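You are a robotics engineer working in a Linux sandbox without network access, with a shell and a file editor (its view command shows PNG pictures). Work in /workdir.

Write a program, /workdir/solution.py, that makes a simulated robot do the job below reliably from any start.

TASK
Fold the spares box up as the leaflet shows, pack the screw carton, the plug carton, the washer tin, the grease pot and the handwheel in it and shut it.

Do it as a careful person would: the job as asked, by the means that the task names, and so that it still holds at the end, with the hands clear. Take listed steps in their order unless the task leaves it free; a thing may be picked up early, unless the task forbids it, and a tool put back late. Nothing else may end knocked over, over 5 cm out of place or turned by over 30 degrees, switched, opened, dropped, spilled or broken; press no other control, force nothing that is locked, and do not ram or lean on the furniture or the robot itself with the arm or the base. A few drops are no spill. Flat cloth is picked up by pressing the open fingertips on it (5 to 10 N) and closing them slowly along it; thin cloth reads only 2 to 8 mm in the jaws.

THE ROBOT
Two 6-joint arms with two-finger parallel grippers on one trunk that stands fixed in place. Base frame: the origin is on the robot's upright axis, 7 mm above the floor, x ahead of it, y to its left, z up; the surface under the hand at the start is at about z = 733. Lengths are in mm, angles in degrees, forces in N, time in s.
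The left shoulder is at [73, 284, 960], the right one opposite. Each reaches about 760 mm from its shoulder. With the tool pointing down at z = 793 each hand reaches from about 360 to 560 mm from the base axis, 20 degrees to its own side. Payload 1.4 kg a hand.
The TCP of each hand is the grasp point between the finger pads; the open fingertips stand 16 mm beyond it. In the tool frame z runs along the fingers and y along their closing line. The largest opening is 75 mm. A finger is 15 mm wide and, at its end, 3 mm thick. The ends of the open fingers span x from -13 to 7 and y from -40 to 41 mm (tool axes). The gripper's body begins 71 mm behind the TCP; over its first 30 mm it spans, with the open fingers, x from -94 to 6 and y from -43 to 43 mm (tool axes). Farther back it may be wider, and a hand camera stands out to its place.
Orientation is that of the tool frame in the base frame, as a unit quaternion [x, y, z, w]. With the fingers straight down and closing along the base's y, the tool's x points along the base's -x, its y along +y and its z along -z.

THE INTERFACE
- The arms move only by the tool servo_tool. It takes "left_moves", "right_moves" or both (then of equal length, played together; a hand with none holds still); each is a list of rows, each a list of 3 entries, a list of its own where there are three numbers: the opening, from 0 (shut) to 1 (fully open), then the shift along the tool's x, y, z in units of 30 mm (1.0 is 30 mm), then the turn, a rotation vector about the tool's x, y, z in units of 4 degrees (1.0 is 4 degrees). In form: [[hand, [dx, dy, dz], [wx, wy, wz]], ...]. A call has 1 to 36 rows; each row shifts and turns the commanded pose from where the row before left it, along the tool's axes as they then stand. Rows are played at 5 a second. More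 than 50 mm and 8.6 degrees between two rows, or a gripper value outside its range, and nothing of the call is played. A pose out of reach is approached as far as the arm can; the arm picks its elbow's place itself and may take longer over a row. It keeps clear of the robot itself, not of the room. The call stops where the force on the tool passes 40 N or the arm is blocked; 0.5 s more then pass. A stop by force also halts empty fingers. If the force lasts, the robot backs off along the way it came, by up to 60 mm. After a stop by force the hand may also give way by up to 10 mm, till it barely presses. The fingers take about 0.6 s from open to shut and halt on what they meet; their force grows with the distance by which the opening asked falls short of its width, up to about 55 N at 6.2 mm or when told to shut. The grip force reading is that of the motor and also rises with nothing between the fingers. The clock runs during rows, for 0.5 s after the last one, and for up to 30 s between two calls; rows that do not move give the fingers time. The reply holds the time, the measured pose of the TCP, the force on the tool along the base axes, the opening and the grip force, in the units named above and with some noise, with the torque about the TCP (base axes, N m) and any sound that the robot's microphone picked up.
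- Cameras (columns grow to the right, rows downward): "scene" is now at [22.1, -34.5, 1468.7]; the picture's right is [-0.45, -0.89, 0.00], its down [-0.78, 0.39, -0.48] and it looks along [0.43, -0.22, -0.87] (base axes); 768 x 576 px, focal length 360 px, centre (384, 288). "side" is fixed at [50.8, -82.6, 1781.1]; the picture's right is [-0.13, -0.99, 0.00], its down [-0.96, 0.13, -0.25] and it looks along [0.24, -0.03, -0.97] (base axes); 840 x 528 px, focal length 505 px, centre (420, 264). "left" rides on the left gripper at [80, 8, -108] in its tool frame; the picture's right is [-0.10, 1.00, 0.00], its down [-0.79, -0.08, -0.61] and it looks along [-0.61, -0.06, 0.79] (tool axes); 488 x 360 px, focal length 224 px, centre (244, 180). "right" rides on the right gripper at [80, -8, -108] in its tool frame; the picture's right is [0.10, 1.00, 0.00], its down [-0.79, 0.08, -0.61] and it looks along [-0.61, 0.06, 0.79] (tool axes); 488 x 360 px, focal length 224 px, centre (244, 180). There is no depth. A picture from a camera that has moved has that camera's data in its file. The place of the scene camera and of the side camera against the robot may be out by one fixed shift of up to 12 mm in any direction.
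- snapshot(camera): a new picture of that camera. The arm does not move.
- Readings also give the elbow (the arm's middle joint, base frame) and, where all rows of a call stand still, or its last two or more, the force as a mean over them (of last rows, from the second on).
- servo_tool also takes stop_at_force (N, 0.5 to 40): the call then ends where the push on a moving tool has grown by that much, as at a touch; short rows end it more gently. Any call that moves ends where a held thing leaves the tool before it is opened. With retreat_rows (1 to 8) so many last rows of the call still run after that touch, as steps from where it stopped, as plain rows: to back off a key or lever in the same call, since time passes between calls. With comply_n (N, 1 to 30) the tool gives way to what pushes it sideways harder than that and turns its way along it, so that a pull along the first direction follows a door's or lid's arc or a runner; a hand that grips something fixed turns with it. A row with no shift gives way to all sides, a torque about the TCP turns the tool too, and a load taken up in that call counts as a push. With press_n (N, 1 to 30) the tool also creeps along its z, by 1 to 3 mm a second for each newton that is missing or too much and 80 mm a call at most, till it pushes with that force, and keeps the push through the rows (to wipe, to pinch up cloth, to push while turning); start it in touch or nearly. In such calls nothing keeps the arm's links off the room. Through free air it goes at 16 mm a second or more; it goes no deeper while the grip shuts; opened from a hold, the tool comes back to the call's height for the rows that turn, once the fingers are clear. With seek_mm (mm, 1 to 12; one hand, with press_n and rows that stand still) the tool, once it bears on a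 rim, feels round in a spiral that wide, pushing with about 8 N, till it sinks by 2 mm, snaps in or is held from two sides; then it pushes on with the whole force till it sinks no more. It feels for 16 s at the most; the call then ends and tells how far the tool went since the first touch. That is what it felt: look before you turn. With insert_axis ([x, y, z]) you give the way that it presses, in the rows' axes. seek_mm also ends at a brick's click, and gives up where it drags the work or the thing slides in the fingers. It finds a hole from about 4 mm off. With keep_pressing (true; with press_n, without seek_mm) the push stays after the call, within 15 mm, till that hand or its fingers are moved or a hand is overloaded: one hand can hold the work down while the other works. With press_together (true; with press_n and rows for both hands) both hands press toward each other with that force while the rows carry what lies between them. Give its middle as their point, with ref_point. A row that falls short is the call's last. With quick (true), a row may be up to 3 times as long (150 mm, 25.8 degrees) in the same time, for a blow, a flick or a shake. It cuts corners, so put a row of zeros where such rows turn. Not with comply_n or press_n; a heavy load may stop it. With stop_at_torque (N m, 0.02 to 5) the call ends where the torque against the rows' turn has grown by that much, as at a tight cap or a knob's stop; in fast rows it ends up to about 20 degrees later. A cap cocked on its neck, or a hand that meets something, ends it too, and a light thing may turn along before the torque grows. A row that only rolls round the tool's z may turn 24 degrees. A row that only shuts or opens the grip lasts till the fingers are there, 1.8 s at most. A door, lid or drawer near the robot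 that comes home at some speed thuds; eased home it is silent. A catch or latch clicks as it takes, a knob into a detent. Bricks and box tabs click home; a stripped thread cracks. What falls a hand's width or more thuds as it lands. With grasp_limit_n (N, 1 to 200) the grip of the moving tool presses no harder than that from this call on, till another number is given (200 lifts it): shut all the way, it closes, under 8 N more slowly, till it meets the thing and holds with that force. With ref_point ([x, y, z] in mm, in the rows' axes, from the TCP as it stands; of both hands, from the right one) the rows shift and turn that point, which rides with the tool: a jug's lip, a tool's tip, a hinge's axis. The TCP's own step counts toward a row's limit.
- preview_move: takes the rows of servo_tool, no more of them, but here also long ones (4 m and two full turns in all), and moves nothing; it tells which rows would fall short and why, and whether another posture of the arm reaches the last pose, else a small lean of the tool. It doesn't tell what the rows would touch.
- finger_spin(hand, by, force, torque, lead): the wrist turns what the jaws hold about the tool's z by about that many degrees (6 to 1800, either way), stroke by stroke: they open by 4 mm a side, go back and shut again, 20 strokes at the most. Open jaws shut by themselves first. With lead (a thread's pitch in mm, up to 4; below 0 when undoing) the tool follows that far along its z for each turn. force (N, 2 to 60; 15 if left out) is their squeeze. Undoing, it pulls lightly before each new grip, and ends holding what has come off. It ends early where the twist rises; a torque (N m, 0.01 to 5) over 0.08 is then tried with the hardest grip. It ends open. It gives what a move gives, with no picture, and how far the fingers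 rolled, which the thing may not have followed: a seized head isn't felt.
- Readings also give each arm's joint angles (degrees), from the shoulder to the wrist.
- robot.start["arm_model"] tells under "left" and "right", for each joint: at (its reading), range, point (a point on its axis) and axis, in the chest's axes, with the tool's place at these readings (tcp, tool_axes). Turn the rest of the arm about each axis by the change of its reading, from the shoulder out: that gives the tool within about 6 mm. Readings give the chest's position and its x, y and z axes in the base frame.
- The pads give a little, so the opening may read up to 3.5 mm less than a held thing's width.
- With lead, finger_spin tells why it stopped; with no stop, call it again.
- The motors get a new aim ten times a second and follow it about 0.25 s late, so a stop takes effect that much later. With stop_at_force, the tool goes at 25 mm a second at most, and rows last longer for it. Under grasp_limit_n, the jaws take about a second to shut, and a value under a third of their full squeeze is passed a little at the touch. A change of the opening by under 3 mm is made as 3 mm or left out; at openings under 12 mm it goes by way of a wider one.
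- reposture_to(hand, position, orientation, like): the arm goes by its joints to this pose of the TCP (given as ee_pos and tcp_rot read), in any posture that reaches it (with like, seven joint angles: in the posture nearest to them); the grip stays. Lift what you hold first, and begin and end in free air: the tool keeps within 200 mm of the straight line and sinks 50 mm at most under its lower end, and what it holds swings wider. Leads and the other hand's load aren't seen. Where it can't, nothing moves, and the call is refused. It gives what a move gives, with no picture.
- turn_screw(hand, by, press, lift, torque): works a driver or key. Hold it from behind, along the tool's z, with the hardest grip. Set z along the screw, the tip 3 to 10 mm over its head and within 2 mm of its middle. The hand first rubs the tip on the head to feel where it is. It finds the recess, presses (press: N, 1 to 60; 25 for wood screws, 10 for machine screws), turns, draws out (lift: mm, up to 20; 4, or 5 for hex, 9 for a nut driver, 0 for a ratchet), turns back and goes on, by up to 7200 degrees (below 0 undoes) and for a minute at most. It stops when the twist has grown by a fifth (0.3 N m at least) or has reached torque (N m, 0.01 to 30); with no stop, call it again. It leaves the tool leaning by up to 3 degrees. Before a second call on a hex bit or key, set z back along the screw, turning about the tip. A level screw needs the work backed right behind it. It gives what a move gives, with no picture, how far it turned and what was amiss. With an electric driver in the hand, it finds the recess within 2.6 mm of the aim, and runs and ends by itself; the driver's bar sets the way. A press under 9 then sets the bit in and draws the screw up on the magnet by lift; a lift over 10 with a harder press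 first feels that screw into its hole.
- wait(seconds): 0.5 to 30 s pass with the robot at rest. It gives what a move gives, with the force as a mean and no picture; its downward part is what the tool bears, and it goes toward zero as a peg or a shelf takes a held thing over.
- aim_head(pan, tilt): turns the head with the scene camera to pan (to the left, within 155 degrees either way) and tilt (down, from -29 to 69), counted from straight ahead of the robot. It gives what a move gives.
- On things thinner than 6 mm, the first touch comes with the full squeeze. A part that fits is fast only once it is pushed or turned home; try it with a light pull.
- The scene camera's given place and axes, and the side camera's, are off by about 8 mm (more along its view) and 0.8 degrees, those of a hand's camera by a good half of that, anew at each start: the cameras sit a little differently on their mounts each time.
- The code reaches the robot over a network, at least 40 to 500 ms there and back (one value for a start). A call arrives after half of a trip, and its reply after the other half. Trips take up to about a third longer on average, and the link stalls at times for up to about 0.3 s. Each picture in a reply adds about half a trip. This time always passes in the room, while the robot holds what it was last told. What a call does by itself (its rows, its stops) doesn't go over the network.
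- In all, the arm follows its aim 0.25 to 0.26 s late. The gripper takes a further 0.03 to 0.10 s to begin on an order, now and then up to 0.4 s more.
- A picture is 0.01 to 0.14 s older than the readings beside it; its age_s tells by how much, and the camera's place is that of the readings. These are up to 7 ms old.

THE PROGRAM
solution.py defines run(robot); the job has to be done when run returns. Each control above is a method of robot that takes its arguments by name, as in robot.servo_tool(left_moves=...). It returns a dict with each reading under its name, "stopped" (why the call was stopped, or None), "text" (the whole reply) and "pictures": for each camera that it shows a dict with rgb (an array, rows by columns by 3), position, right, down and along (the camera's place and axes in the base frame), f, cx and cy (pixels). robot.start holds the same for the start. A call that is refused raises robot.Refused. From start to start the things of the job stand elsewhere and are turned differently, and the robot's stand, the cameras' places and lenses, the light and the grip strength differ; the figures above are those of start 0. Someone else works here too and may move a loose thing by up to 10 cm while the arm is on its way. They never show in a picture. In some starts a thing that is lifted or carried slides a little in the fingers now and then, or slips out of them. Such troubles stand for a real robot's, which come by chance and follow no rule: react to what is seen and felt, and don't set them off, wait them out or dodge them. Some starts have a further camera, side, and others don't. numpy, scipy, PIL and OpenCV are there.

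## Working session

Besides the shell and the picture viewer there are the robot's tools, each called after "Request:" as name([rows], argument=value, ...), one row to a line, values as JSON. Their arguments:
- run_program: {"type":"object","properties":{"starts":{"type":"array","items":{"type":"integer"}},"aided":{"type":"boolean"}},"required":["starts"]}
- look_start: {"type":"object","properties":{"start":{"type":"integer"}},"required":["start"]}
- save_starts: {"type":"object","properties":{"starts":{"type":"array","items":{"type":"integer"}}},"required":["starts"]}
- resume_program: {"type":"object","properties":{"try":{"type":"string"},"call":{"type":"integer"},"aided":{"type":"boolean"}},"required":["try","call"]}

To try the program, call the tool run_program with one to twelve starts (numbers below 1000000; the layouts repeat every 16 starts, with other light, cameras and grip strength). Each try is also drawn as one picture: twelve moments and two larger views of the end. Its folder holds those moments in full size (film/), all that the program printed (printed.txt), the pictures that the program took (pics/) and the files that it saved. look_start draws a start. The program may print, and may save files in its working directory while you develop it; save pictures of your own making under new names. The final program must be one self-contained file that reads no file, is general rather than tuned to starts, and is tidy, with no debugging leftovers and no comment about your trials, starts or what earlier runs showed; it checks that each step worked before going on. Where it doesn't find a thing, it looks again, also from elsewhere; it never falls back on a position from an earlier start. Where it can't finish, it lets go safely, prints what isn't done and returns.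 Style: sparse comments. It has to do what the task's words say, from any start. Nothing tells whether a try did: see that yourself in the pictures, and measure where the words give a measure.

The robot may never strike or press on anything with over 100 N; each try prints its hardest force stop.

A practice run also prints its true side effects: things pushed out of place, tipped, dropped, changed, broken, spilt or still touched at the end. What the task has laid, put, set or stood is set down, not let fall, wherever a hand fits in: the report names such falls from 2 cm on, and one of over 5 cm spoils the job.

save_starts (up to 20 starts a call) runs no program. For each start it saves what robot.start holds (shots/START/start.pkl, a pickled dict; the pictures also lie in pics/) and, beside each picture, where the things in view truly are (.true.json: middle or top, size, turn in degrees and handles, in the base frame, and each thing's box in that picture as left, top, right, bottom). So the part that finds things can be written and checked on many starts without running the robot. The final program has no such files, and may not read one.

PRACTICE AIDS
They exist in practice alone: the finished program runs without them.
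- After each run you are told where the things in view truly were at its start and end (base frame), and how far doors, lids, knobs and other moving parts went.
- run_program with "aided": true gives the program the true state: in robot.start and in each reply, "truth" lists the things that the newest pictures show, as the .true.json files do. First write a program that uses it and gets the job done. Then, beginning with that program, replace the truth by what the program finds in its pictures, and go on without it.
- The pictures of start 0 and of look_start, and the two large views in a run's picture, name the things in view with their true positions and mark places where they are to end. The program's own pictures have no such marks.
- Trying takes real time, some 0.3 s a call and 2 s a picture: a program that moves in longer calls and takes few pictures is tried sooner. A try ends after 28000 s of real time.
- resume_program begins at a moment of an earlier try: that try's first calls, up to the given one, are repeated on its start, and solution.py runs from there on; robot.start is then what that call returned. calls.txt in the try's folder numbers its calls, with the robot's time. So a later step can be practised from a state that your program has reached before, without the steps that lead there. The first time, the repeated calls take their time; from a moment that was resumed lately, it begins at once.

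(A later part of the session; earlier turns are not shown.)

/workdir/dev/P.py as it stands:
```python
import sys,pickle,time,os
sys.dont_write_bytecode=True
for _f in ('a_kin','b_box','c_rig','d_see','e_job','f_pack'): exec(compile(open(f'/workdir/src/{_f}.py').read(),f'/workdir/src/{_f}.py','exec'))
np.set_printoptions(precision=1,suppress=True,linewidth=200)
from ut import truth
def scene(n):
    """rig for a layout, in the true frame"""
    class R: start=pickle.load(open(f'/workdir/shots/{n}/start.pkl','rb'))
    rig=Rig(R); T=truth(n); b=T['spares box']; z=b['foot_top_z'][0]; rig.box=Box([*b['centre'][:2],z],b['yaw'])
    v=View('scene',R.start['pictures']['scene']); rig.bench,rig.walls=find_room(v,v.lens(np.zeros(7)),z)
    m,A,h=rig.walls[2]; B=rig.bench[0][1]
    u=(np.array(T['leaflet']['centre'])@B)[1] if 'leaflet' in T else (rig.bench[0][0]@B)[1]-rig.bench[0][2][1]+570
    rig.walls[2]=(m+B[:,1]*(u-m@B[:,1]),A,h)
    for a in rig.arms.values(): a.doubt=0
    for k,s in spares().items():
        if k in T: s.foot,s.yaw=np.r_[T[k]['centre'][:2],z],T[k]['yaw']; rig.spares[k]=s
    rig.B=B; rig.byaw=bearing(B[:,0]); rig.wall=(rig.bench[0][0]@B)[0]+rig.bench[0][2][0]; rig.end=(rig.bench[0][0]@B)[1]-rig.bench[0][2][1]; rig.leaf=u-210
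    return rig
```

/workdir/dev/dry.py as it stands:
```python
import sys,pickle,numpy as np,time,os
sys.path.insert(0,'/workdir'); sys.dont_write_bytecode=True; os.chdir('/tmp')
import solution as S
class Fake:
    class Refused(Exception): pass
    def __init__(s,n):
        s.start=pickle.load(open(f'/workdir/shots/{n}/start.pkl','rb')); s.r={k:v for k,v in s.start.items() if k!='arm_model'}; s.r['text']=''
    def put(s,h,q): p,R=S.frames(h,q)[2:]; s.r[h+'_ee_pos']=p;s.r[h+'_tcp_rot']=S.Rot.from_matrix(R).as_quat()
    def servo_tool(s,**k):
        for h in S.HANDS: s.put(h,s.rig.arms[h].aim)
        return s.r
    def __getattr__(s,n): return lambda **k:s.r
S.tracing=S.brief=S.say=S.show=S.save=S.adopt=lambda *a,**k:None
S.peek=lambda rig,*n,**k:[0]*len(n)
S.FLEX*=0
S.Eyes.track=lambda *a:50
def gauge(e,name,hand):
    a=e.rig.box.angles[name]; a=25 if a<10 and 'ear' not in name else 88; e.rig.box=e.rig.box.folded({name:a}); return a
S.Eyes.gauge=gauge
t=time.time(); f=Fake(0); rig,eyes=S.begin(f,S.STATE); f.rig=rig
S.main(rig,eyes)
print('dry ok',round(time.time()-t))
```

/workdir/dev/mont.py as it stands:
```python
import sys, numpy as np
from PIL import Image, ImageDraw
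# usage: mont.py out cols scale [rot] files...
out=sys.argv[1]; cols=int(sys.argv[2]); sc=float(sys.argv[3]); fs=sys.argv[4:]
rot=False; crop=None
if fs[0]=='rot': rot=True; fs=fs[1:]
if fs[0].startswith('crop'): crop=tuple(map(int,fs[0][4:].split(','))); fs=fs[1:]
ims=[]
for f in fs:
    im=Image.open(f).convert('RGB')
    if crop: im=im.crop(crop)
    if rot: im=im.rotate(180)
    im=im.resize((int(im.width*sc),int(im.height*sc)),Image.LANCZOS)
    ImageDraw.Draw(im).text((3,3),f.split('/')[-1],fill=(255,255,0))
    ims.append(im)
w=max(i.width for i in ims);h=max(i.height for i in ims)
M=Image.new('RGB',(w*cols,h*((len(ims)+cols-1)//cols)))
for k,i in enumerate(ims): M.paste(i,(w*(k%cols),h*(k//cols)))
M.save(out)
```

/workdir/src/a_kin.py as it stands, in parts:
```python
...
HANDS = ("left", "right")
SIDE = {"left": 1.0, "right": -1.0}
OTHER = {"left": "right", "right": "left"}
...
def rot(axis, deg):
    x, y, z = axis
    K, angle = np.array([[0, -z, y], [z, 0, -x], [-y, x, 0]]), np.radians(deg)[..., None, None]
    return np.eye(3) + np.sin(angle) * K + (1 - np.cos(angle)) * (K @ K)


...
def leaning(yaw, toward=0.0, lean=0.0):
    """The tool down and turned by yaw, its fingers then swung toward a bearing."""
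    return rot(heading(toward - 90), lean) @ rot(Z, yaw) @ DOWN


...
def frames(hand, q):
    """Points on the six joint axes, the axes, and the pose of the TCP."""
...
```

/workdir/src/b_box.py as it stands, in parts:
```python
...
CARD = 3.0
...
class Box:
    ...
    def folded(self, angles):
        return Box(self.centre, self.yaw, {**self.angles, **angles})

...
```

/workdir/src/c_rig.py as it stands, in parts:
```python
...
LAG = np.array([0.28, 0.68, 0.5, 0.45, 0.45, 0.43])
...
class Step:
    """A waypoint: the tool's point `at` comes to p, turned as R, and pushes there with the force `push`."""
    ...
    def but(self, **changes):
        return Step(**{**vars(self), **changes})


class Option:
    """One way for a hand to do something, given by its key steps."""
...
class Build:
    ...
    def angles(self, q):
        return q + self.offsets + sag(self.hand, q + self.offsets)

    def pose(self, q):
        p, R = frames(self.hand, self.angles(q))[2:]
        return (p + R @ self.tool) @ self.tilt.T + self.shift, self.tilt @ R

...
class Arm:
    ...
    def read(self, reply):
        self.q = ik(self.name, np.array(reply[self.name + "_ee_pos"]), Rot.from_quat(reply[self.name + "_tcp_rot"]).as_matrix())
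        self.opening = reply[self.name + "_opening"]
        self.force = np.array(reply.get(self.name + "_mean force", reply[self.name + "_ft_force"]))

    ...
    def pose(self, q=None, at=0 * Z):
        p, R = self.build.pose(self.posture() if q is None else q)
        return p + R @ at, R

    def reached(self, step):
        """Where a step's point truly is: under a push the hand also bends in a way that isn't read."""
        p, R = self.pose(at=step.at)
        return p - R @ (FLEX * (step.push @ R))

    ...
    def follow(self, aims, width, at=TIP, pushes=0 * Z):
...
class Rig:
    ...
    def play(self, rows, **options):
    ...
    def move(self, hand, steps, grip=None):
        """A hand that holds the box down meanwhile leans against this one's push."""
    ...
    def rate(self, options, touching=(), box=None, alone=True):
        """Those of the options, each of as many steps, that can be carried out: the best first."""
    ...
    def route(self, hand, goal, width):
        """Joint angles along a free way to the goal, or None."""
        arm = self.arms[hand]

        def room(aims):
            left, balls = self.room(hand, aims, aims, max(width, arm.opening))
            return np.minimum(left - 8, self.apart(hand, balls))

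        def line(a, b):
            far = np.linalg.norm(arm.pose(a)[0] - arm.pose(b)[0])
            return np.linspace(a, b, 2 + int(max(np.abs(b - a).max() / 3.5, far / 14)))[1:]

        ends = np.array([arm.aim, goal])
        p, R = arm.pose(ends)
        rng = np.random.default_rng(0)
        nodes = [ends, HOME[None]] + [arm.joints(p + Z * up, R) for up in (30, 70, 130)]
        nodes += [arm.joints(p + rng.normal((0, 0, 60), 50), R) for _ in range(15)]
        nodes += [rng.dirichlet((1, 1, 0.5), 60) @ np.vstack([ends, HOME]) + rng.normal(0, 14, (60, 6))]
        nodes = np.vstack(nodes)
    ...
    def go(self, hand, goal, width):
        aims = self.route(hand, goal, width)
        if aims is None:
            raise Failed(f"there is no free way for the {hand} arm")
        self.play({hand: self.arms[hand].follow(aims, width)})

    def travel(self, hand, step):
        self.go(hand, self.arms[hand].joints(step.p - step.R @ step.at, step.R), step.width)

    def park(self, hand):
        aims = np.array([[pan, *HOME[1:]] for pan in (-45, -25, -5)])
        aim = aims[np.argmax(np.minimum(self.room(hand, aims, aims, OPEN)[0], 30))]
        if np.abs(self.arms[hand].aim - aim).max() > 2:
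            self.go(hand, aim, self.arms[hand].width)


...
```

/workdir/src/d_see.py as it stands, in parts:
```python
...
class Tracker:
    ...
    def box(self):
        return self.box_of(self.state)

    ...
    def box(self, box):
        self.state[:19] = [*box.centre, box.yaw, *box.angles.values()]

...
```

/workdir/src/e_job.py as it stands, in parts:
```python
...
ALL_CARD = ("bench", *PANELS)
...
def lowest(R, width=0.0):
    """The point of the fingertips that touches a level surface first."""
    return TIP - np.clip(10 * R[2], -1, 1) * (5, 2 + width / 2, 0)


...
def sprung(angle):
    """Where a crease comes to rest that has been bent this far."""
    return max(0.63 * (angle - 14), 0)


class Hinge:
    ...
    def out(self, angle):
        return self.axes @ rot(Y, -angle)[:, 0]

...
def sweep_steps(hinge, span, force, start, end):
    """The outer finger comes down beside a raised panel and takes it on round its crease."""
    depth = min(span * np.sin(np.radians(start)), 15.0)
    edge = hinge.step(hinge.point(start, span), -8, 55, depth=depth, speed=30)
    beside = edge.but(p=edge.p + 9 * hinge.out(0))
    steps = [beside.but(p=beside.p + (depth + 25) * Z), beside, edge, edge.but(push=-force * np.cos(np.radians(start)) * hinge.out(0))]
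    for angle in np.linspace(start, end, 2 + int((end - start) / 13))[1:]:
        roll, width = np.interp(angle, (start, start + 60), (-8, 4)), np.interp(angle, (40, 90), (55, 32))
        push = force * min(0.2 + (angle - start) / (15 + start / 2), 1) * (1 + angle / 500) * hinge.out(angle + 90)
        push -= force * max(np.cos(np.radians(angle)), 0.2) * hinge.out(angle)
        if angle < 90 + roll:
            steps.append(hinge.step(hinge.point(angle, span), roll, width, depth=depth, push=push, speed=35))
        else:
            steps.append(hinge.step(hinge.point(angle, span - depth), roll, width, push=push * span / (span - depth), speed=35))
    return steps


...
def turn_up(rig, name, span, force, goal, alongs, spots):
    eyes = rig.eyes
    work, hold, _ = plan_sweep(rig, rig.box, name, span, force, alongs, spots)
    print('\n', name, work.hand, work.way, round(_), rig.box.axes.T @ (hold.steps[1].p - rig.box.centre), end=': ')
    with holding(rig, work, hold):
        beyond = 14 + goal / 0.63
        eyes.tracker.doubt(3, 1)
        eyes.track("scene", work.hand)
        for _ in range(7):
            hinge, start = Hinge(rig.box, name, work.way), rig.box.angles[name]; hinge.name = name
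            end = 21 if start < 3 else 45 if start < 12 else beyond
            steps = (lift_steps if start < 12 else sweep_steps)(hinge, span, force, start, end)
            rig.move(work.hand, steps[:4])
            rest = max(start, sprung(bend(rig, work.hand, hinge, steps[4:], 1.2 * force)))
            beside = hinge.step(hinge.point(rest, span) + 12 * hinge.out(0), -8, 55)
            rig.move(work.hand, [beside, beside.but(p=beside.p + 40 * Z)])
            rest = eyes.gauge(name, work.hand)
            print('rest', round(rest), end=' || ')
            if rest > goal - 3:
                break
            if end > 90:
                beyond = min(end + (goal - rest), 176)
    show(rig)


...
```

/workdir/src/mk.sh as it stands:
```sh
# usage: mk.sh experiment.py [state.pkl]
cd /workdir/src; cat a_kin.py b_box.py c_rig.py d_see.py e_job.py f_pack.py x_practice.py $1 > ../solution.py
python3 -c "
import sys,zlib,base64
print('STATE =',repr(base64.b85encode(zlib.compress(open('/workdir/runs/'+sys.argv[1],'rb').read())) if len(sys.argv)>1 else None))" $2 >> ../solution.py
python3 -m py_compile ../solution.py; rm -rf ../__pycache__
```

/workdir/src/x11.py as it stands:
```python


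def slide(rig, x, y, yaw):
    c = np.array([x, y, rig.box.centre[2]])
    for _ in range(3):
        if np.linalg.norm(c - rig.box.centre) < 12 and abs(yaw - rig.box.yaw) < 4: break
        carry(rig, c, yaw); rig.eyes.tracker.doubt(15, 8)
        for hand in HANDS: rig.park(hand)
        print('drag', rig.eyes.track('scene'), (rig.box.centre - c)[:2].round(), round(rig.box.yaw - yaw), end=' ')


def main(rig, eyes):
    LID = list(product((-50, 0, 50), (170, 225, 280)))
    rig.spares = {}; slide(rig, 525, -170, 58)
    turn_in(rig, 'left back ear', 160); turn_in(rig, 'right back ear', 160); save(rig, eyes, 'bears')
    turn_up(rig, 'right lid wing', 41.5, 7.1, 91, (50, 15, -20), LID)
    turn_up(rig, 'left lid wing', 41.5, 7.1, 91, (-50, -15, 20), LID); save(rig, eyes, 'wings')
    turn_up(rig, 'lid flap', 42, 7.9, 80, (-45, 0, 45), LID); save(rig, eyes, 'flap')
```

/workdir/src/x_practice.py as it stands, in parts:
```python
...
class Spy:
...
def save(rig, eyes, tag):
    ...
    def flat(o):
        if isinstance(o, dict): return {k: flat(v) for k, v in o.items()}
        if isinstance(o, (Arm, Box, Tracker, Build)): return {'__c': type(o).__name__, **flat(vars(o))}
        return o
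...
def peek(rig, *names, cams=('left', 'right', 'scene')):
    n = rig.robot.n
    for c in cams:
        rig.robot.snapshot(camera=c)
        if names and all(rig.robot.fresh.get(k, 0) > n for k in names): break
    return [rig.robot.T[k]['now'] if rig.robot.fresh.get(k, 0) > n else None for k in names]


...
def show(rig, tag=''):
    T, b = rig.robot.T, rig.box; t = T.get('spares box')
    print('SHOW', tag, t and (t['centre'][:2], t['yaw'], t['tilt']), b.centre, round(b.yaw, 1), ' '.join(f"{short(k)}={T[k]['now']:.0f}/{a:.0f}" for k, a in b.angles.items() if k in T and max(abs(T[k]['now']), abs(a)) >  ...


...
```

View /workdir/v/m.png

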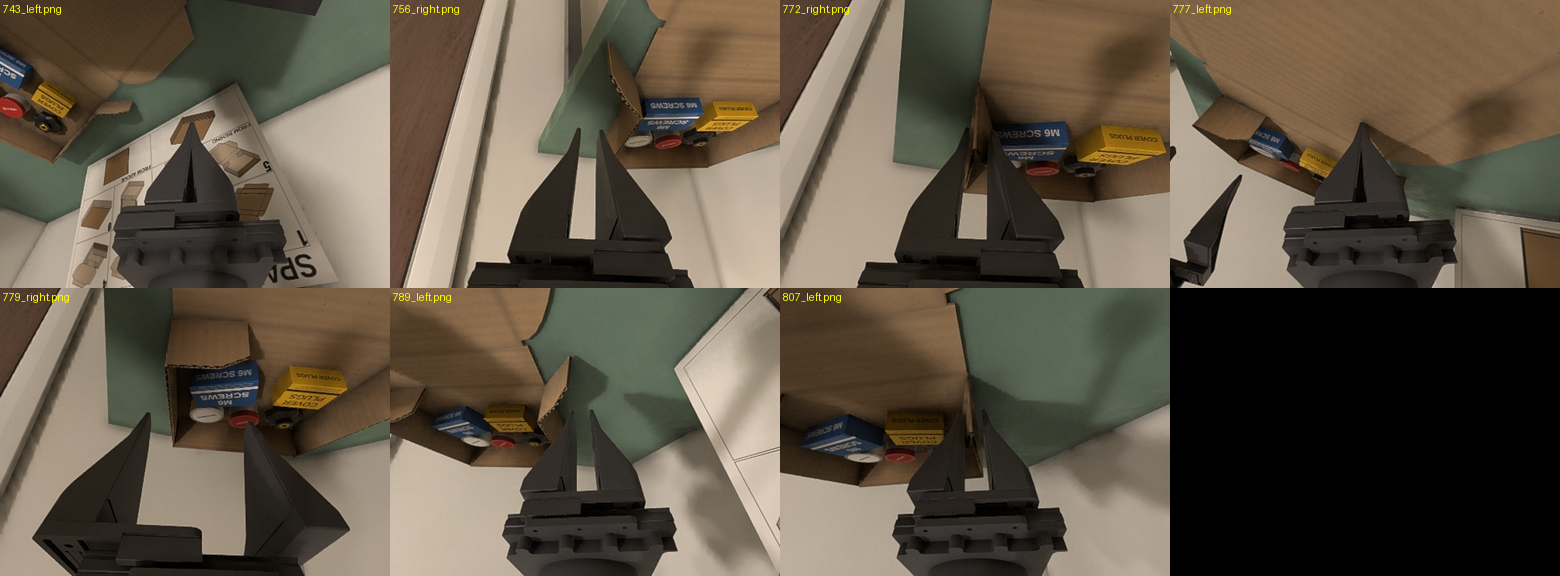

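```bash
cd /workdir/runs/076_start12/pics; python3 ../../../dev/mont.py /workdir/v/m.png 4 0.8 $(ls *.png | sed -n 25,60p | grep -v scene | head -8)
```

```text
(no output)
```

View /workdir/v/m.png

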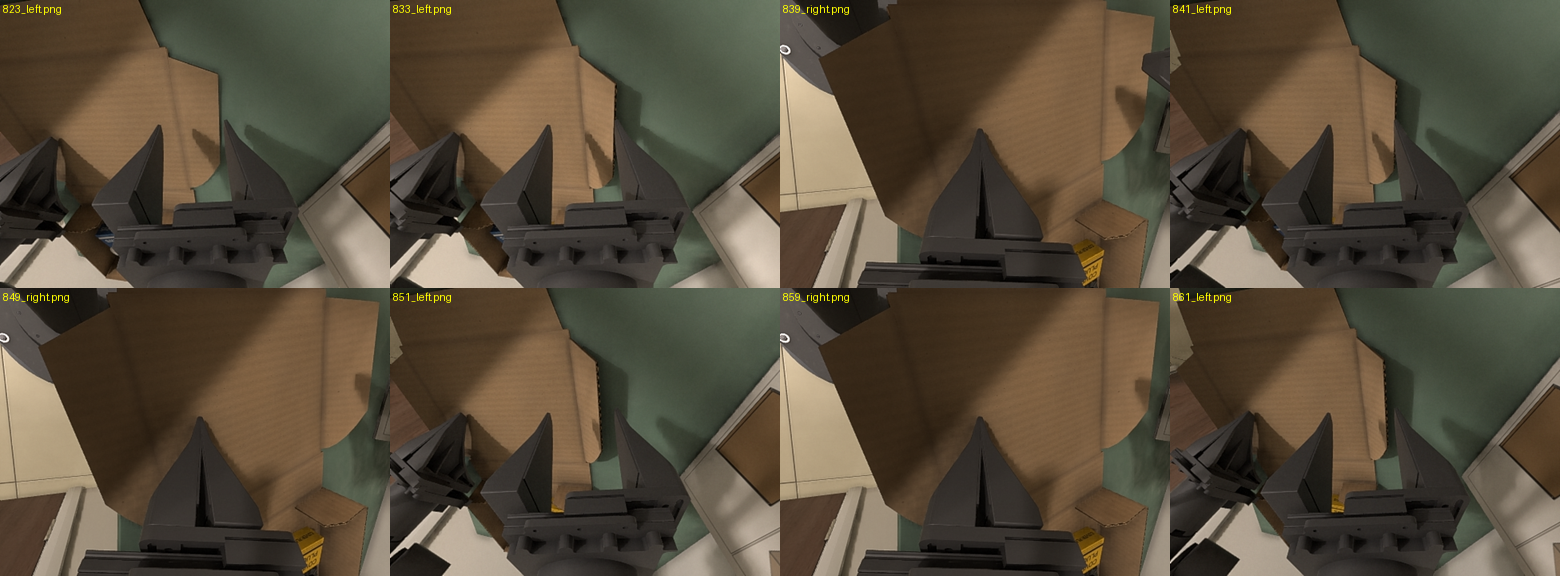

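```bash
cd /workdir/src; python3 - <<'EOF'
s=open('e_job.py').read()
s=s.replace('''        push = force * min(0.2 + (angle - start) / (15 + start / 2), 1) * (1 + angle / 500) * hinge.out(angle + 90)
        push -= force * max(np.cos(np.radians(angle)), 0.2) * hinge.out(angle)
''','''        push = force * (angle + 16 - max(start, sprung(angle))) / 95 * (hinge.out(angle + 90) - max(np.cos(np.radians(angle)), 0.2) * hinge.out(angle))
''').replace("edge.but(push=-force * np.cos(np.radians(start)) * hinge.out(0))","edge.but(push=-force / 2 * np.cos(np.radians(start)) * hinge.out(0))")
s=s.replace('''        for _ in range(7):
            hinge, start''','''        for tries in range(7):
            hinge, start''').replace("end = 21 if start < 3","end = 21 + 4 * tries if start < 3")
open('e_job.py','w').write(s)
s=open('x11.py').read()
s=s[:s.index('    rig.spares = {}')]+'''    turn_up(rig, 'right lid wing', 41.5, 7.1, 93, (50, 15, -20), LID)
    turn_up(rig, 'left lid wing', 41.5, 7.1, 93, (-50, -15, 20), LID); save(rig, eyes, 'wings')
    slide(rig, 535, -190, 48)
    turn_up(rig, 'lid flap', 42, 7.9, 80, (-60, -30, 0, 30, 60), list(product((-55, -25, 0, 25, 55), (245, 280)))); save(rig, eyes, 'flap')
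'''
open('x11.py','w').write(s)
EOF
sh mk.sh x11.py 076_start12/bears.pkl; python3 ../dev/dry.py | cut -c1-100
```

```text
 right lid wing left (15, -1, 0) -18 [-50. 225.   3.]: peak 20 more 0.5 n4 rest 25 || peak 161 more 
 left lid wing right (20, 1, -10) -28 [ 50. 225.   3.]: peak 20 more 0.4 n4 rest 25 || peak 161 more
 lid flap left (-60, -1, 20) -35 [ 25. 245.   3.]: peak 20 more 0.4 n4 rest 25 || peak 141 more 0.2 
```

Request:
resume_program(try="076_start12", call=743, aided=true)

```text
start 12: the program ran to its end; ended at 1738 s after 255 calls; force stops 0; side effects: none; picture: runs/077_start12/film.png
truly, at the start (base frame, mm): spares box middle [340.0, 34.0, 742.0], turned 44.0 degrees; screw carton middle [490.0, -228.0, 752.0], turned -105.0 degrees; spares box inside top [339.0, 35.0, 744.0], turned 44.0 degrees; plug carton middle [673.0, -34.0, 752.0], turned -43.0 degrees; washer tin middle [559.0, -162.0, 751.0], turned 178.0 degrees; grease pot middle [594.0, -225.0, 753.0], turned -139.0 degrees; handwheel middle [603.0, 69.0, 753.0], turned 52.0 degrees; spares box back wall middle [259.0, 117.0, 742.0], turned to -0.0 degrees (shut 90.0, open 0.0); spares box left front ear middle [332.0, -138.0, 742.0], turned to -0.0 degrees (shut 90.0, open 0.0); spares box right side middle [430.0, 122.0, 742.0], turned to 0.0 degrees (shut 90.0, open 0.0); spares box right back ear middle [349.0, 205.0, 742.0], turned to 0.0 degrees (shut 90.0, open 0.0); leaflet middle [459.0, 287.0, 888.0], turned -51.0 degrees; spares box left side middle [250.0, -54.0, 742.0], turned to 0.0 degrees (shut 90.0, open 0.0); spares box left back ear middle [169.0, 29.0, 742.0], turned to 0.0 degrees (shut 90.0, open 0.0); spares box front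 wall middle [421.0, -49.0, 742.0], turned to -0.0 degrees (shut 90.0, open 0.0); spares box lid middle [181.0, 196.0, 742.0], turned to 0.0 degrees (shut 90.0, open 0.0)
truly, at the end (base frame, mm): spares box middle [486.0, -191.0, 742.0], turned 42.0 degrees; screw carton middle [436.0, -200.0, 755.0], turned -120.0 degrees; spares box inside top [485.0, -190.0, 744.0], turned 42.0 degrees; plug carton middle [496.0, -139.0, 755.0], turned -149.0 degrees; washer tin middle [463.0, -246.0, 754.0], turned -108.0 degrees; grease pot middle [501.0, -209.0, 756.0], turned -95.0 degrees; handwheel middle [543.0, -170.0, 756.0], turned 38.0 degrees; spares box lid middle [334.0, -22.0, 742.0], turned to -0.0 degrees (shut 90.0, open 0.0); spares box left lid wing middle [259.0, -84.0, 761.0], turned to 90.2 degrees (shut 90.0, open 0.0); spares box back wall middle [408.0, -104.0, 742.0], turned to 0.0 degrees (shut 90.0, open 0.0); spares box lid flap middle [278.0, 40.0, 762.0], turned to 100.3 degrees (shut 90.0, open 0.0); spares box left back ear middle [370.0, -173.0, 767.0], turned to 84.7 degrees (shut 90.0, open 0.0); spares box right lid wing middle [408.0, 50.0, 760.0], turned to 71.7 degrees (shut 90.0, open 0.0); spares box right back ear middle [482.0, -76.0, 767.0], turned to 90.1 degrees (shut 90.0, open 0.0); spares box left side middle [410.0, -259.0, 767.0], turned to 90.4 degrees (shut 90.0, open 0.0); leaflet middle [459.0, 287.0, 888.0], turned -51.0 degrees
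truly, parts that move: spares box back wall turns from 90 (shut) to 0 (open) degrees: -0 at the start, -0 to -0 on the way, 0 at the end; spares box left front ear turns from 90 (shut) to 0 (open) degrees: -0 at the start, -0 to -0 on the way, -0 at the end; spares box right side turns from 90 (shut) to 0 (open) degrees: 0 at the start, 0 to 90.2 on the way, 90 at the end; spares box right back ear turns from 90 (shut) to 0 (open) degrees: 0 at the start, -41.1 to 168.6 on the way, 90.1 at the end; spares box left side turns from 90 (shut) to 0 (open) degrees: 0 at the start, 0 to 90.4 on the way, 90.4 at the end; spares box left back ear turns from 90 (shut) to 0 (open) degrees: 0 at the start, -41.6 to 161.8 on the way, 84.7 at the end; spares box front wall turns from 90 (shut) to 0 (open) degrees: -0 at the start, -0 to 89.5 on the way, 89.5 at the end; spares box lid turns from 90 (shut) to 0 (open) degrees: 0 at the start, 0 to 0.1 on the way, -0 at the end

 right lid wing left (15, -1, 0) -18 [-50. 225.   3.]: peak 23 more 5.5 n7 22 r36 y29 a28 F-20,-2,8 H30 | rest 5 || peak 59 more -1.5 n8 81 r37 y27 a65 F-11,-2,10 H28 | rest 61 || slip 0 [ 14.6 -12.8  -3.8] rest 61 || peak 154 more 8.5 n14 156 r16 y28 a153 F-6,-3,25 H27 | rest 92 || SHOW  ([515.0, -170.0], 58.0, 0) [ 530.2 -175.7  739.7] 57.5 ls=90/90 lbe=85/85 rs=90/90 rlw=92/92 rbe=90/90

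 left lid wing right (20, 1, -10) -30 [ 50. 225.   3.]: peak 24 more 0.6 n4 30 r34 y24 a29 F-17,-1,7 H34 | rest 13 || peak 166 more -3.4 n12 170 r31 y21 a164 F1,-1,6 H33 | rest 90 || SHOW  ([518.0, -174.0], 58.0, 0) [ 533.2 -179.5  739.4] 57.5 ls=90/90 llw=90/90 lbe=85/85 rs=90/90 rlw=92/92 rbe=90/90
<wings@124>
drag 157 [-5.  5.] 2 
 lid flap left (-60, -1, 20) -37 [ 25. 245.   3.]: slip 13 [ 106.4   21.3 -109.1] rest 0 || peak 24 more 2.6 n7 17 r30 y-58 a30 F-15,0,6 H22 | rest 3 || slip 7 [ 72.6  12.8 -46.1] rest 3 || slip 22 [ 60.4  19.5 -50.9] rest 2 || slip 31 [ 22.1   0.7 -29. ] rest 29 || slip 31 [ 14.7   2.  -27. ] rest 46 || peak 169 more -0.2 n15 170 r21 y-60 a169 F-2,-0,17 H18 | rest 101 || SHOW  ([486.0, -191.0], 42.0, 0) [ 499.4 -197.   739.3] 41.8 wt=80/80 lf=100/101 ls=90/90 llw=90/90 lbe=85/85 rs=90/90 rlw=72/72 rbe=90/90
<flap@255>
```

```bash
cd /workdir/src; python3 - <<'EOF'
s=open('c_rig.py').read()
s=s.replace('''        self.play({hand: self.arms[hand].follow(aims, width)})
''','''        arm = self.arms[hand]
        self.play({hand: arm.follow(aims, width)})
        if (np.abs(arm.q - arm.told) > 1.5 * LAG + 0.4).any():
            print('DRIFT', hand, (arm.q - arm.told).round(1), end=' ')
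            p, R = frames(hand, arm.told)[2:]
            with suppress(self.robot.Refused):
                arm.read(self.robot.reposture_to(hand=hand, position=list(p), orientation=list(Rot.from_matrix(R).as_quat())))
            print((arm.q - arm.told).round(1), end=' ')
''')
open('c_rig.py','w').write(s)
EOF
cat > g_lid.py <<'EOF'


# ---------------------------------------------------------------- the lid

def swung(box, angle):
    """The box with its lid so far from flat. The lid's own crease only gives once the back wall stands."""
    wall = min(0.88 * angle, 88)
    return box.folded({"back wall": wall, "lid": angle - wall})


def on_panel(box, name, x, y, z):
    o, M = box.pose(name)
    return o + M @ (x, y, z)


def hoists(rig, box):
    """The ways to lift the lid by a wing."""
    options = []
    for side, flip, pitch, y in product(HANDS, (90, -90), (-30, -15, 0), (215, 240)):
        name, s = side + " lid wing", -SIDE[side]
        steps = [Step(on_panel(swung(box, angle), name, 116 * s, y, CARD / 2),
                      box.axes @ rot(X, pitch + angle / 2) @ rot(Y, s * (90 - box.angles[name])) @ leaning(flip), 0, speed=50) for angle in range(0, 76, 15)]
        a, b = steps[0].but(width=36), steps[-1].but(width=36, hold=3)
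        steps = [a.but(p=a.p - 55 * a.R[:, 2]), a, a.but(width=0, hold=6), *steps[1:], b, b.but(p=b.p - 60 * b.R[:, 2] - 30 * box.axes[:, 1], hold=0)]
        options += [Option(hand, steps, abs(pitch + 15) / 8) for hand in HANDS]
    return rig.rate(options, ALL_CARD, box)


def closings(rig, box):
    """The ways to push the raised lid over and down with shut fingers."""
    options, start = [], box.angles["back wall"] + box.angles["lid"]
    for x, yaw, pitch, roll in product((-50, 0, 50), range(0, 360, 30), (-20, 0), (-25, 0, 25)):
        R = box.axes @ rot(X, pitch) @ rot(Y, roll) @ leaning(yaw)
        ends = [on_panel(swung(box, angle), "lid", x, 315, 0) for angle in np.linspace(start, 90, 4)]
        points = [p - 25 * Z + 8 * box.axes[:, 1] for p in ends] + [on_panel(swung(box, angle), "lid", x, 290, 0) for angle in range(105, 181, 15)]
        behind = points[0] + 30 * box.axes[:, 1]
        steps = [Step(p, R, 0, lowest(R)) for p in (behind + 70 * Z, behind, *points)]
        options += [Option(hand, steps, abs(x) / 25 + abs(roll) / 10 + 5 * (R[:, 0] @ box.axes[:, 1])) for hand in HANDS]
    return rig.rate(options, ALL_CARD, box.folded({"back wall": 0, "lid": 0}))
EOF
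sed -i 's/f_pack.py/f_pack.py g_lid.py/' mk.sh; sed -i "s/'f_pack')/'f_pack','g_lid')/" ../dev/P.py
sed -n '/^def slide/,/^def main/p' x11.py | head -n -1 > /tmp/slide.py; (echo; echo; cat /tmp/slide.py) >> x_practice.py
cat > x12.py <<'EOF'


def main(rig, eyes):
    LID = list(product((-50, 0, 50), (170, 225, 280))); N = ('back wall', 'lid', 'lid flap', 'left lid wing', 'right lid wing')
    slide(rig, 535, -180, 56)
    turn_up(rig, 'right lid wing', 41.5, 7.1, 93, (50, 15, -20), LID)
    slide(rig, 520, -170, 42); save(rig, eyes, 'ready')
    best = hoists(rig, rig.box)[0]; h = best.hand; print(h, best.merit)
    rig.park(OTHER[h]); rig.travel(h, best.steps[0]); rig.move(h, best.steps[1:-2], 15); print(peek(rig, *N))
    rig.move(h, best.steps[-2:]); print(peek(rig, *N)); rig.box = swung(rig.box, 35); eyes.gauge('lid flap', h); show(rig); rig.park(h); save(rig, eyes, 'up')
    best = closings(rig, rig.box)[0]; h = best.hand; print(h, best.merit); arm = rig.arms[h]
    rig.travel(h, best.steps[0]); rig.move(h, best.steps[1:5])
    for s in best.steps[5:] + [best.steps[-1].but(push=-f * Z, hold=2) for f in (6, 14, 22, 0)]:
        rig.move(h, [s]); print(peek(rig, *N), ((s.p - arm.reached(s)) @ rig.box.axes).round())
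    rig.move(h, [s.but(p=s.p + 120 * Z)]); print(peek(rig, *N)); eyes.gauge('lid flap', h); show(rig); save(rig, eyes, 'shut')
EOF
sh mk.sh x12.py 077_start12/flap.pkl; python3 ../dev/dry.py | cut -c1-100 | grep -v '^\[0, 0'
```

```text
drag 50 [0. 0.] 0 
 right lid wing left (50, -1, -30) -36 [-50. 280.   3.]: peak 161 more 1.2 n7 rest 88 || peak 166 mo
right 1.2543285682193808
dry ok 2
```

```bash
cd /workdir/src; wc -l *.py; cat g_lid.py x12.py
```

```text
   159 a_kin.py
    79 b_box.py
   317 c_rig.py
   447 d_see.py
   249 e_job.py
   101 f_pack.py
    39 g_lid.py
   154 old_job.py
    73 x1.py
     8 x10.py
    17 x11.py
    15 x12.py
    28 x2.py
    34 x3.py
    86 x4.py
     9 x5.py
    24 x6.py
    69 x7.py
    59 x7a.py
    99 x7b.py
    94 x7c.py
    22 x8.py
    13 x9.py
    18 x_lib.py
   139 x_practice.py
  2352 total


# ---------------------------------------------------------------- the lid

def swung(box, angle):
    """The box with its lid so far from flat. The lid's own crease only gives once the back wall stands."""
    wall = min(0.88 * angle, 88)
    return box.folded({"back wall": wall, "lid": angle - wall})


def on_panel(box, name, x, y, z):
    o, M = box.pose(name)
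    return o + M @ (x, y, z)


def hoists(rig, box):
    """The ways to lift the lid by a wing."""
    options = []
    for side, flip, pitch, y in product(HANDS, (90, -90), (-30, -15, 0), (215, 240)):
        name, s = side + " lid wing", -SIDE[side]
        steps = [Step(on_panel(swung(box, angle), name, 116 * s, y, CARD / 2),
                      box.axes @ rot(X, pitch + angle / 2) @ rot(Y, s * (90 - box.angles[name])) @ leaning(flip), 0, speed=50) for angle in range(0, 76, 15)]
        a, b = steps[0].but(width=36), steps[-1].but(width=36, hold=3)
        steps = [a.but(p=a.p - 55 * a.R[:, 2]), a, a.but(width=0, hold=6), *steps[1:], b, b.but(p=b.p - 60 * b.R[:, 2] - 30 * box.axes[:, 1], hold=0)]
        options += [Option(hand, steps, abs(pitch + 15) / 8) for hand in HANDS]
    return rig.rate(options, ALL_CARD, box)


def closings(rig, box):
    """The ways to push the raised lid over and down with shut fingers."""
    options, start = [], box.angles["back wall"] + box.angles["lid"]
    for x, yaw, pitch, roll in product((-50, 0, 50), range(0, 360, 30), (-20, 0), (-25, 0, 25)):
        R = box.axes @ rot(X, pitch) @ rot(Y, roll) @ leaning(yaw)
        ends = [on_panel(swung(box, angle), "lid", x, 315, 0) for angle in np.linspace(start, 90, 4)]
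        points = [p - 25 * Z + 8 * box.axes[:, 1] for p in ends] + [on_panel(swung(box, angle), "lid", x, 290, 0) for angle in range(105, 181, 15)]
        behind = points[0] + 30 * box.axes[:, 1]
        steps = [Step(p, R, 0, lowest(R)) for p in (behind + 70 * Z, behind, *points)]
        options += [Option(hand, steps, abs(x) / 25 + abs(roll) / 10 + 5 * (R[:, 0] @ box.axes[:, 1])) for hand in HANDS]
    return rig.rate(options, ALL_CARD, box.folded({"back wall": 0, "lid": 0}))


def main(rig, eyes):
    LID = list(product((-50, 0, 50), (170, 225, 280))); N = ('back wall', 'lid', 'lid flap', 'left lid wing', 'right lid wing')
    slide(rig, 535, -180, 56)
    turn_up(rig, 'right lid wing', 41.5, 7.1, 93, (50, 15, -20), LID)
    slide(rig, 520, -170, 42); save(rig, eyes, 'ready')
    best = hoists(rig, rig.box)[0]; h = best.hand; print(h, best.merit)
    rig.park(OTHER[h]); rig.travel(h, best.steps[0]); rig.move(h, best.steps[1:-2], 15); print(peek(rig, *N))
    rig.move(h, best.steps[-2:]); print(peek(rig, *N)); rig.box = swung(rig.box, 35); eyes.gauge('lid flap', h); show(rig); rig.park(h); save(rig, eyes, 'up')
    best = closings(rig, rig.box)[0]; h = best.hand; print(h, best.merit); arm = rig.arms[h]
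    rig.travel(h, best.steps[0]); rig.move(h, best.steps[1:5])
    for s in best.steps[5:] + [best.steps[-1].but(push=-f * Z, hold=2) for f in (6, 14, 22, 0)]:
        rig.move(h, [s]); print(peek(rig, *N), ((s.p - arm.reached(s)) @ rig.box.axes).round())
    rig.move(h, [s.but(p=s.p + 120 * Z)]); print(peek(rig, *N)); eyes.gauge('lid flap', h); show(rig); save(rig, eyes, 'shut')
```

Request:
resume_program(try="077_start12", call=998, aided=true)

```text
start 12: the program ran to its end; ended at 1895 s after 105 calls; force stops 0; side effects: none; picture: runs/078_start12/film.png
truly, at the start (base frame, mm): spares box middle [340.0, 34.0, 742.0], turned 44.0 degrees; screw carton middle [490.0, -228.0, 752.0], turned -105.0 degrees; spares box inside top [339.0, 35.0, 744.0], turned 44.0 degrees; plug carton middle [673.0, -34.0, 752.0], turned -43.0 degrees; washer tin middle [559.0, -162.0, 751.0], turned 178.0 degrees; grease pot middle [594.0, -225.0, 753.0], turned -139.0 degrees; handwheel middle [603.0, 69.0, 753.0], turned 52.0 degrees; spares box back wall middle [259.0, 117.0, 742.0], turned to -0.0 degrees (shut 90.0, open 0.0); spares box left front ear middle [332.0, -138.0, 742.0], turned to -0.0 degrees (shut 90.0, open 0.0); spares box right side middle [430.0, 122.0, 742.0], turned to 0.0 degrees (shut 90.0, open 0.0); spares box right back ear middle [349.0, 205.0, 742.0], turned to 0.0 degrees (shut 90.0, open 0.0); leaflet middle [459.0, 287.0, 888.0], turned -51.0 degrees; spares box left side middle [250.0, -54.0, 742.0], turned to 0.0 degrees (shut 90.0, open 0.0); spares box left back ear middle [169.0, 29.0, 742.0], turned to 0.0 degrees (shut 90.0, open 0.0); spares box front wall middle [421.0, -49.0, 742.0], turned to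 -0.0 degrees (shut 90.0, open 0.0); spares box lid middle [181.0, 196.0, 742.0], turned to 0.0 degrees (shut 90.0, open 0.0)
truly, at the end (base frame, mm): spares box middle [552.0, -209.0, 742.0], turned 44.0 degrees; screw carton middle [506.0, -223.0, 755.0], turned -118.0 degrees; spares box inside top [551.0, -208.0, 744.0], turned 44.0 degrees; plug carton middle [565.0, -160.0, 755.0], turned -149.0 degrees; washer tin middle [534.0, -266.0, 754.0], turned -106.0 degrees; grease pot middle [569.0, -227.0, 756.0], turned -93.0 degrees; handwheel middle [612.0, -188.0, 756.0], turned 40.0 degrees; spares box right side middle [625.0, -139.0, 767.0], turned to 90.0 degrees (shut 90.0, open 0.0); spares box wall top middle [614.0, -273.0, 792.0], turned to 79.7 degrees (shut 90.0, open 0.0); spares box right back ear middle [544.0, -95.0, 767.0], turned to 90.0 degrees (shut 90.0, open 0.0); spares box inner wall middle [611.0, -270.0, 768.0], turned to 99.4 degrees (shut 90.0, open 0.0); spares box front wall middle [616.0, -276.0, 767.0], turned to 89.5 degrees (shut 90.0, open 0.0); spares box left back ear middle [437.0, -195.0, 766.0], turned to 84.7 degrees (shut 90.0, open 0.0); spares box back wall middle [472.0, -126.0, 742.0], turned to 0.0 degrees (shut 90.0, open 0.0); spares box left side middle [480.0, -280.0, 767.0], turned to 91.4 degrees (shut 90.0, open 0.0); leaflet middle [459.0, 287.0, 888.0], turned -51.0 degrees
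truly, parts that move: spares box back wall turns from 90 (shut) to 0 (open) degrees: -0 at the start, -0 to 12.4 on the way, 0 at the end; spares box left front ear turns from 90 (shut) to 0 (open) degrees: -0 at the start, -0 to -0 on the way, -0 at the end; spares box right side turns from 90 (shut) to 0 (open) degrees: 0 at the start, 0 to 90 on the way, 90 at the end; spares box right back ear turns from 90 (shut) to 0 (open) degrees: 0 at the start, 0 to 90.5 on the way, 90 at the end; spares box left side turns from 90 (shut) to 0 (open) degrees: 0 at the start, 0 to 91.6 on the way, 91.4 at the end; spares box left back ear turns from 90 (shut) to 0 (open) degrees: 0 at the start, 0 to 84.9 on the way, 84.7 at the end; spares box front wall turns from 90 (shut) to 0 (open) degrees: -0 at the start, -0 to 89.5 on the way, 89.5 at the end; spares box lid turns from 90 (shut) to 0 (open) degrees: 0 at the start, 0 to 12.1 on the way, -0 at the end
DRIFT right [ 1.1  0.6 -0.4 -0.8  0.9  1.4] [ 0.3  0.3 -0.4 -0.6  0.3  0.2] drag 136 [ 0. -7.] -1 
 right lid wing left (50, -1, -30) -36 [-50. 225.   3.]: DRIFT left [-0.4 -0.9 -1.3  6.1 -2.  -0.4] [ 0.2 -0.  -0.4  3.6 -3.1  0.3] peak 161 more -4.3 n7 164 r25 y53 a159 F-2,-3,8 H23 | rest 93 || SHOW  ([520.0, -181.0], 55.0, 0) [ 535.  -186.2  739.3] 55.5 wt=80/80 lf=100/101 ls=91/91 llw=90/90 lbe=85/85 rs=90/90 rlw=93/93 rbe=90/90
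drag 156 [ 0. -2.] 1 <ready@39>
right -18.512658424808137
[12.4, 12.1, 100.3, 89.9, 93.3]
[0.0, -0.0, 99.9, 89.9, 93.3]
SHOW  ([552.0, -209.0], 44.0, 0) [ 523.5 -170.4  739.3] 44.0 wt=80/80 iw=99/99 lf=100/100 ls=91/91 llw=90/90 lbe=85/85 rs=90/90 rlw=93/93 rbe=90/90
<up@51>
right -10.24479680252827
[0.0, -0.0, 99.9, 89.9, 93.3] [ 0. -1.  2.]
[0.0, -0.0, None, 89.9, 93.3] [ 2. -1.  2.]
[0.0, -0.0, None, None, 93.3] [ 1. -2.  1.]
[0.0, None, None, None, None] [ 1. -2. -1.]
[0.0, None, None, None, None] [ 1. -1. -1.]
[0.0, None, None, None, None] [ 1. -2. -0.]
[0.0, None, None, None, 93.3] [ 2. -2. -1.]
[0.0, -0.0, None, None, None] [ 18. -14.  27.]
[0.0, -0.0, None, None, None] [ 19. -15.  28.]
[0.0, -0.0, None, None, None] [ 22. -17.  31.]
[0.0, -0.0, None, None, None] [ 9. -8. 21.]
[0.0, None, None, None, None]
SHOW  ([552.0, -209.0], 44.0, 0) [ 523.4 -171.3  739.3] 44.0 fw=90/90 wt=80/80 iw=99/99 lf=100/100 ls=91/91 llw=90/90 lbe=85/85 rs=90/90 rlw=93/93 rbe=90/90
<shut@105>
```

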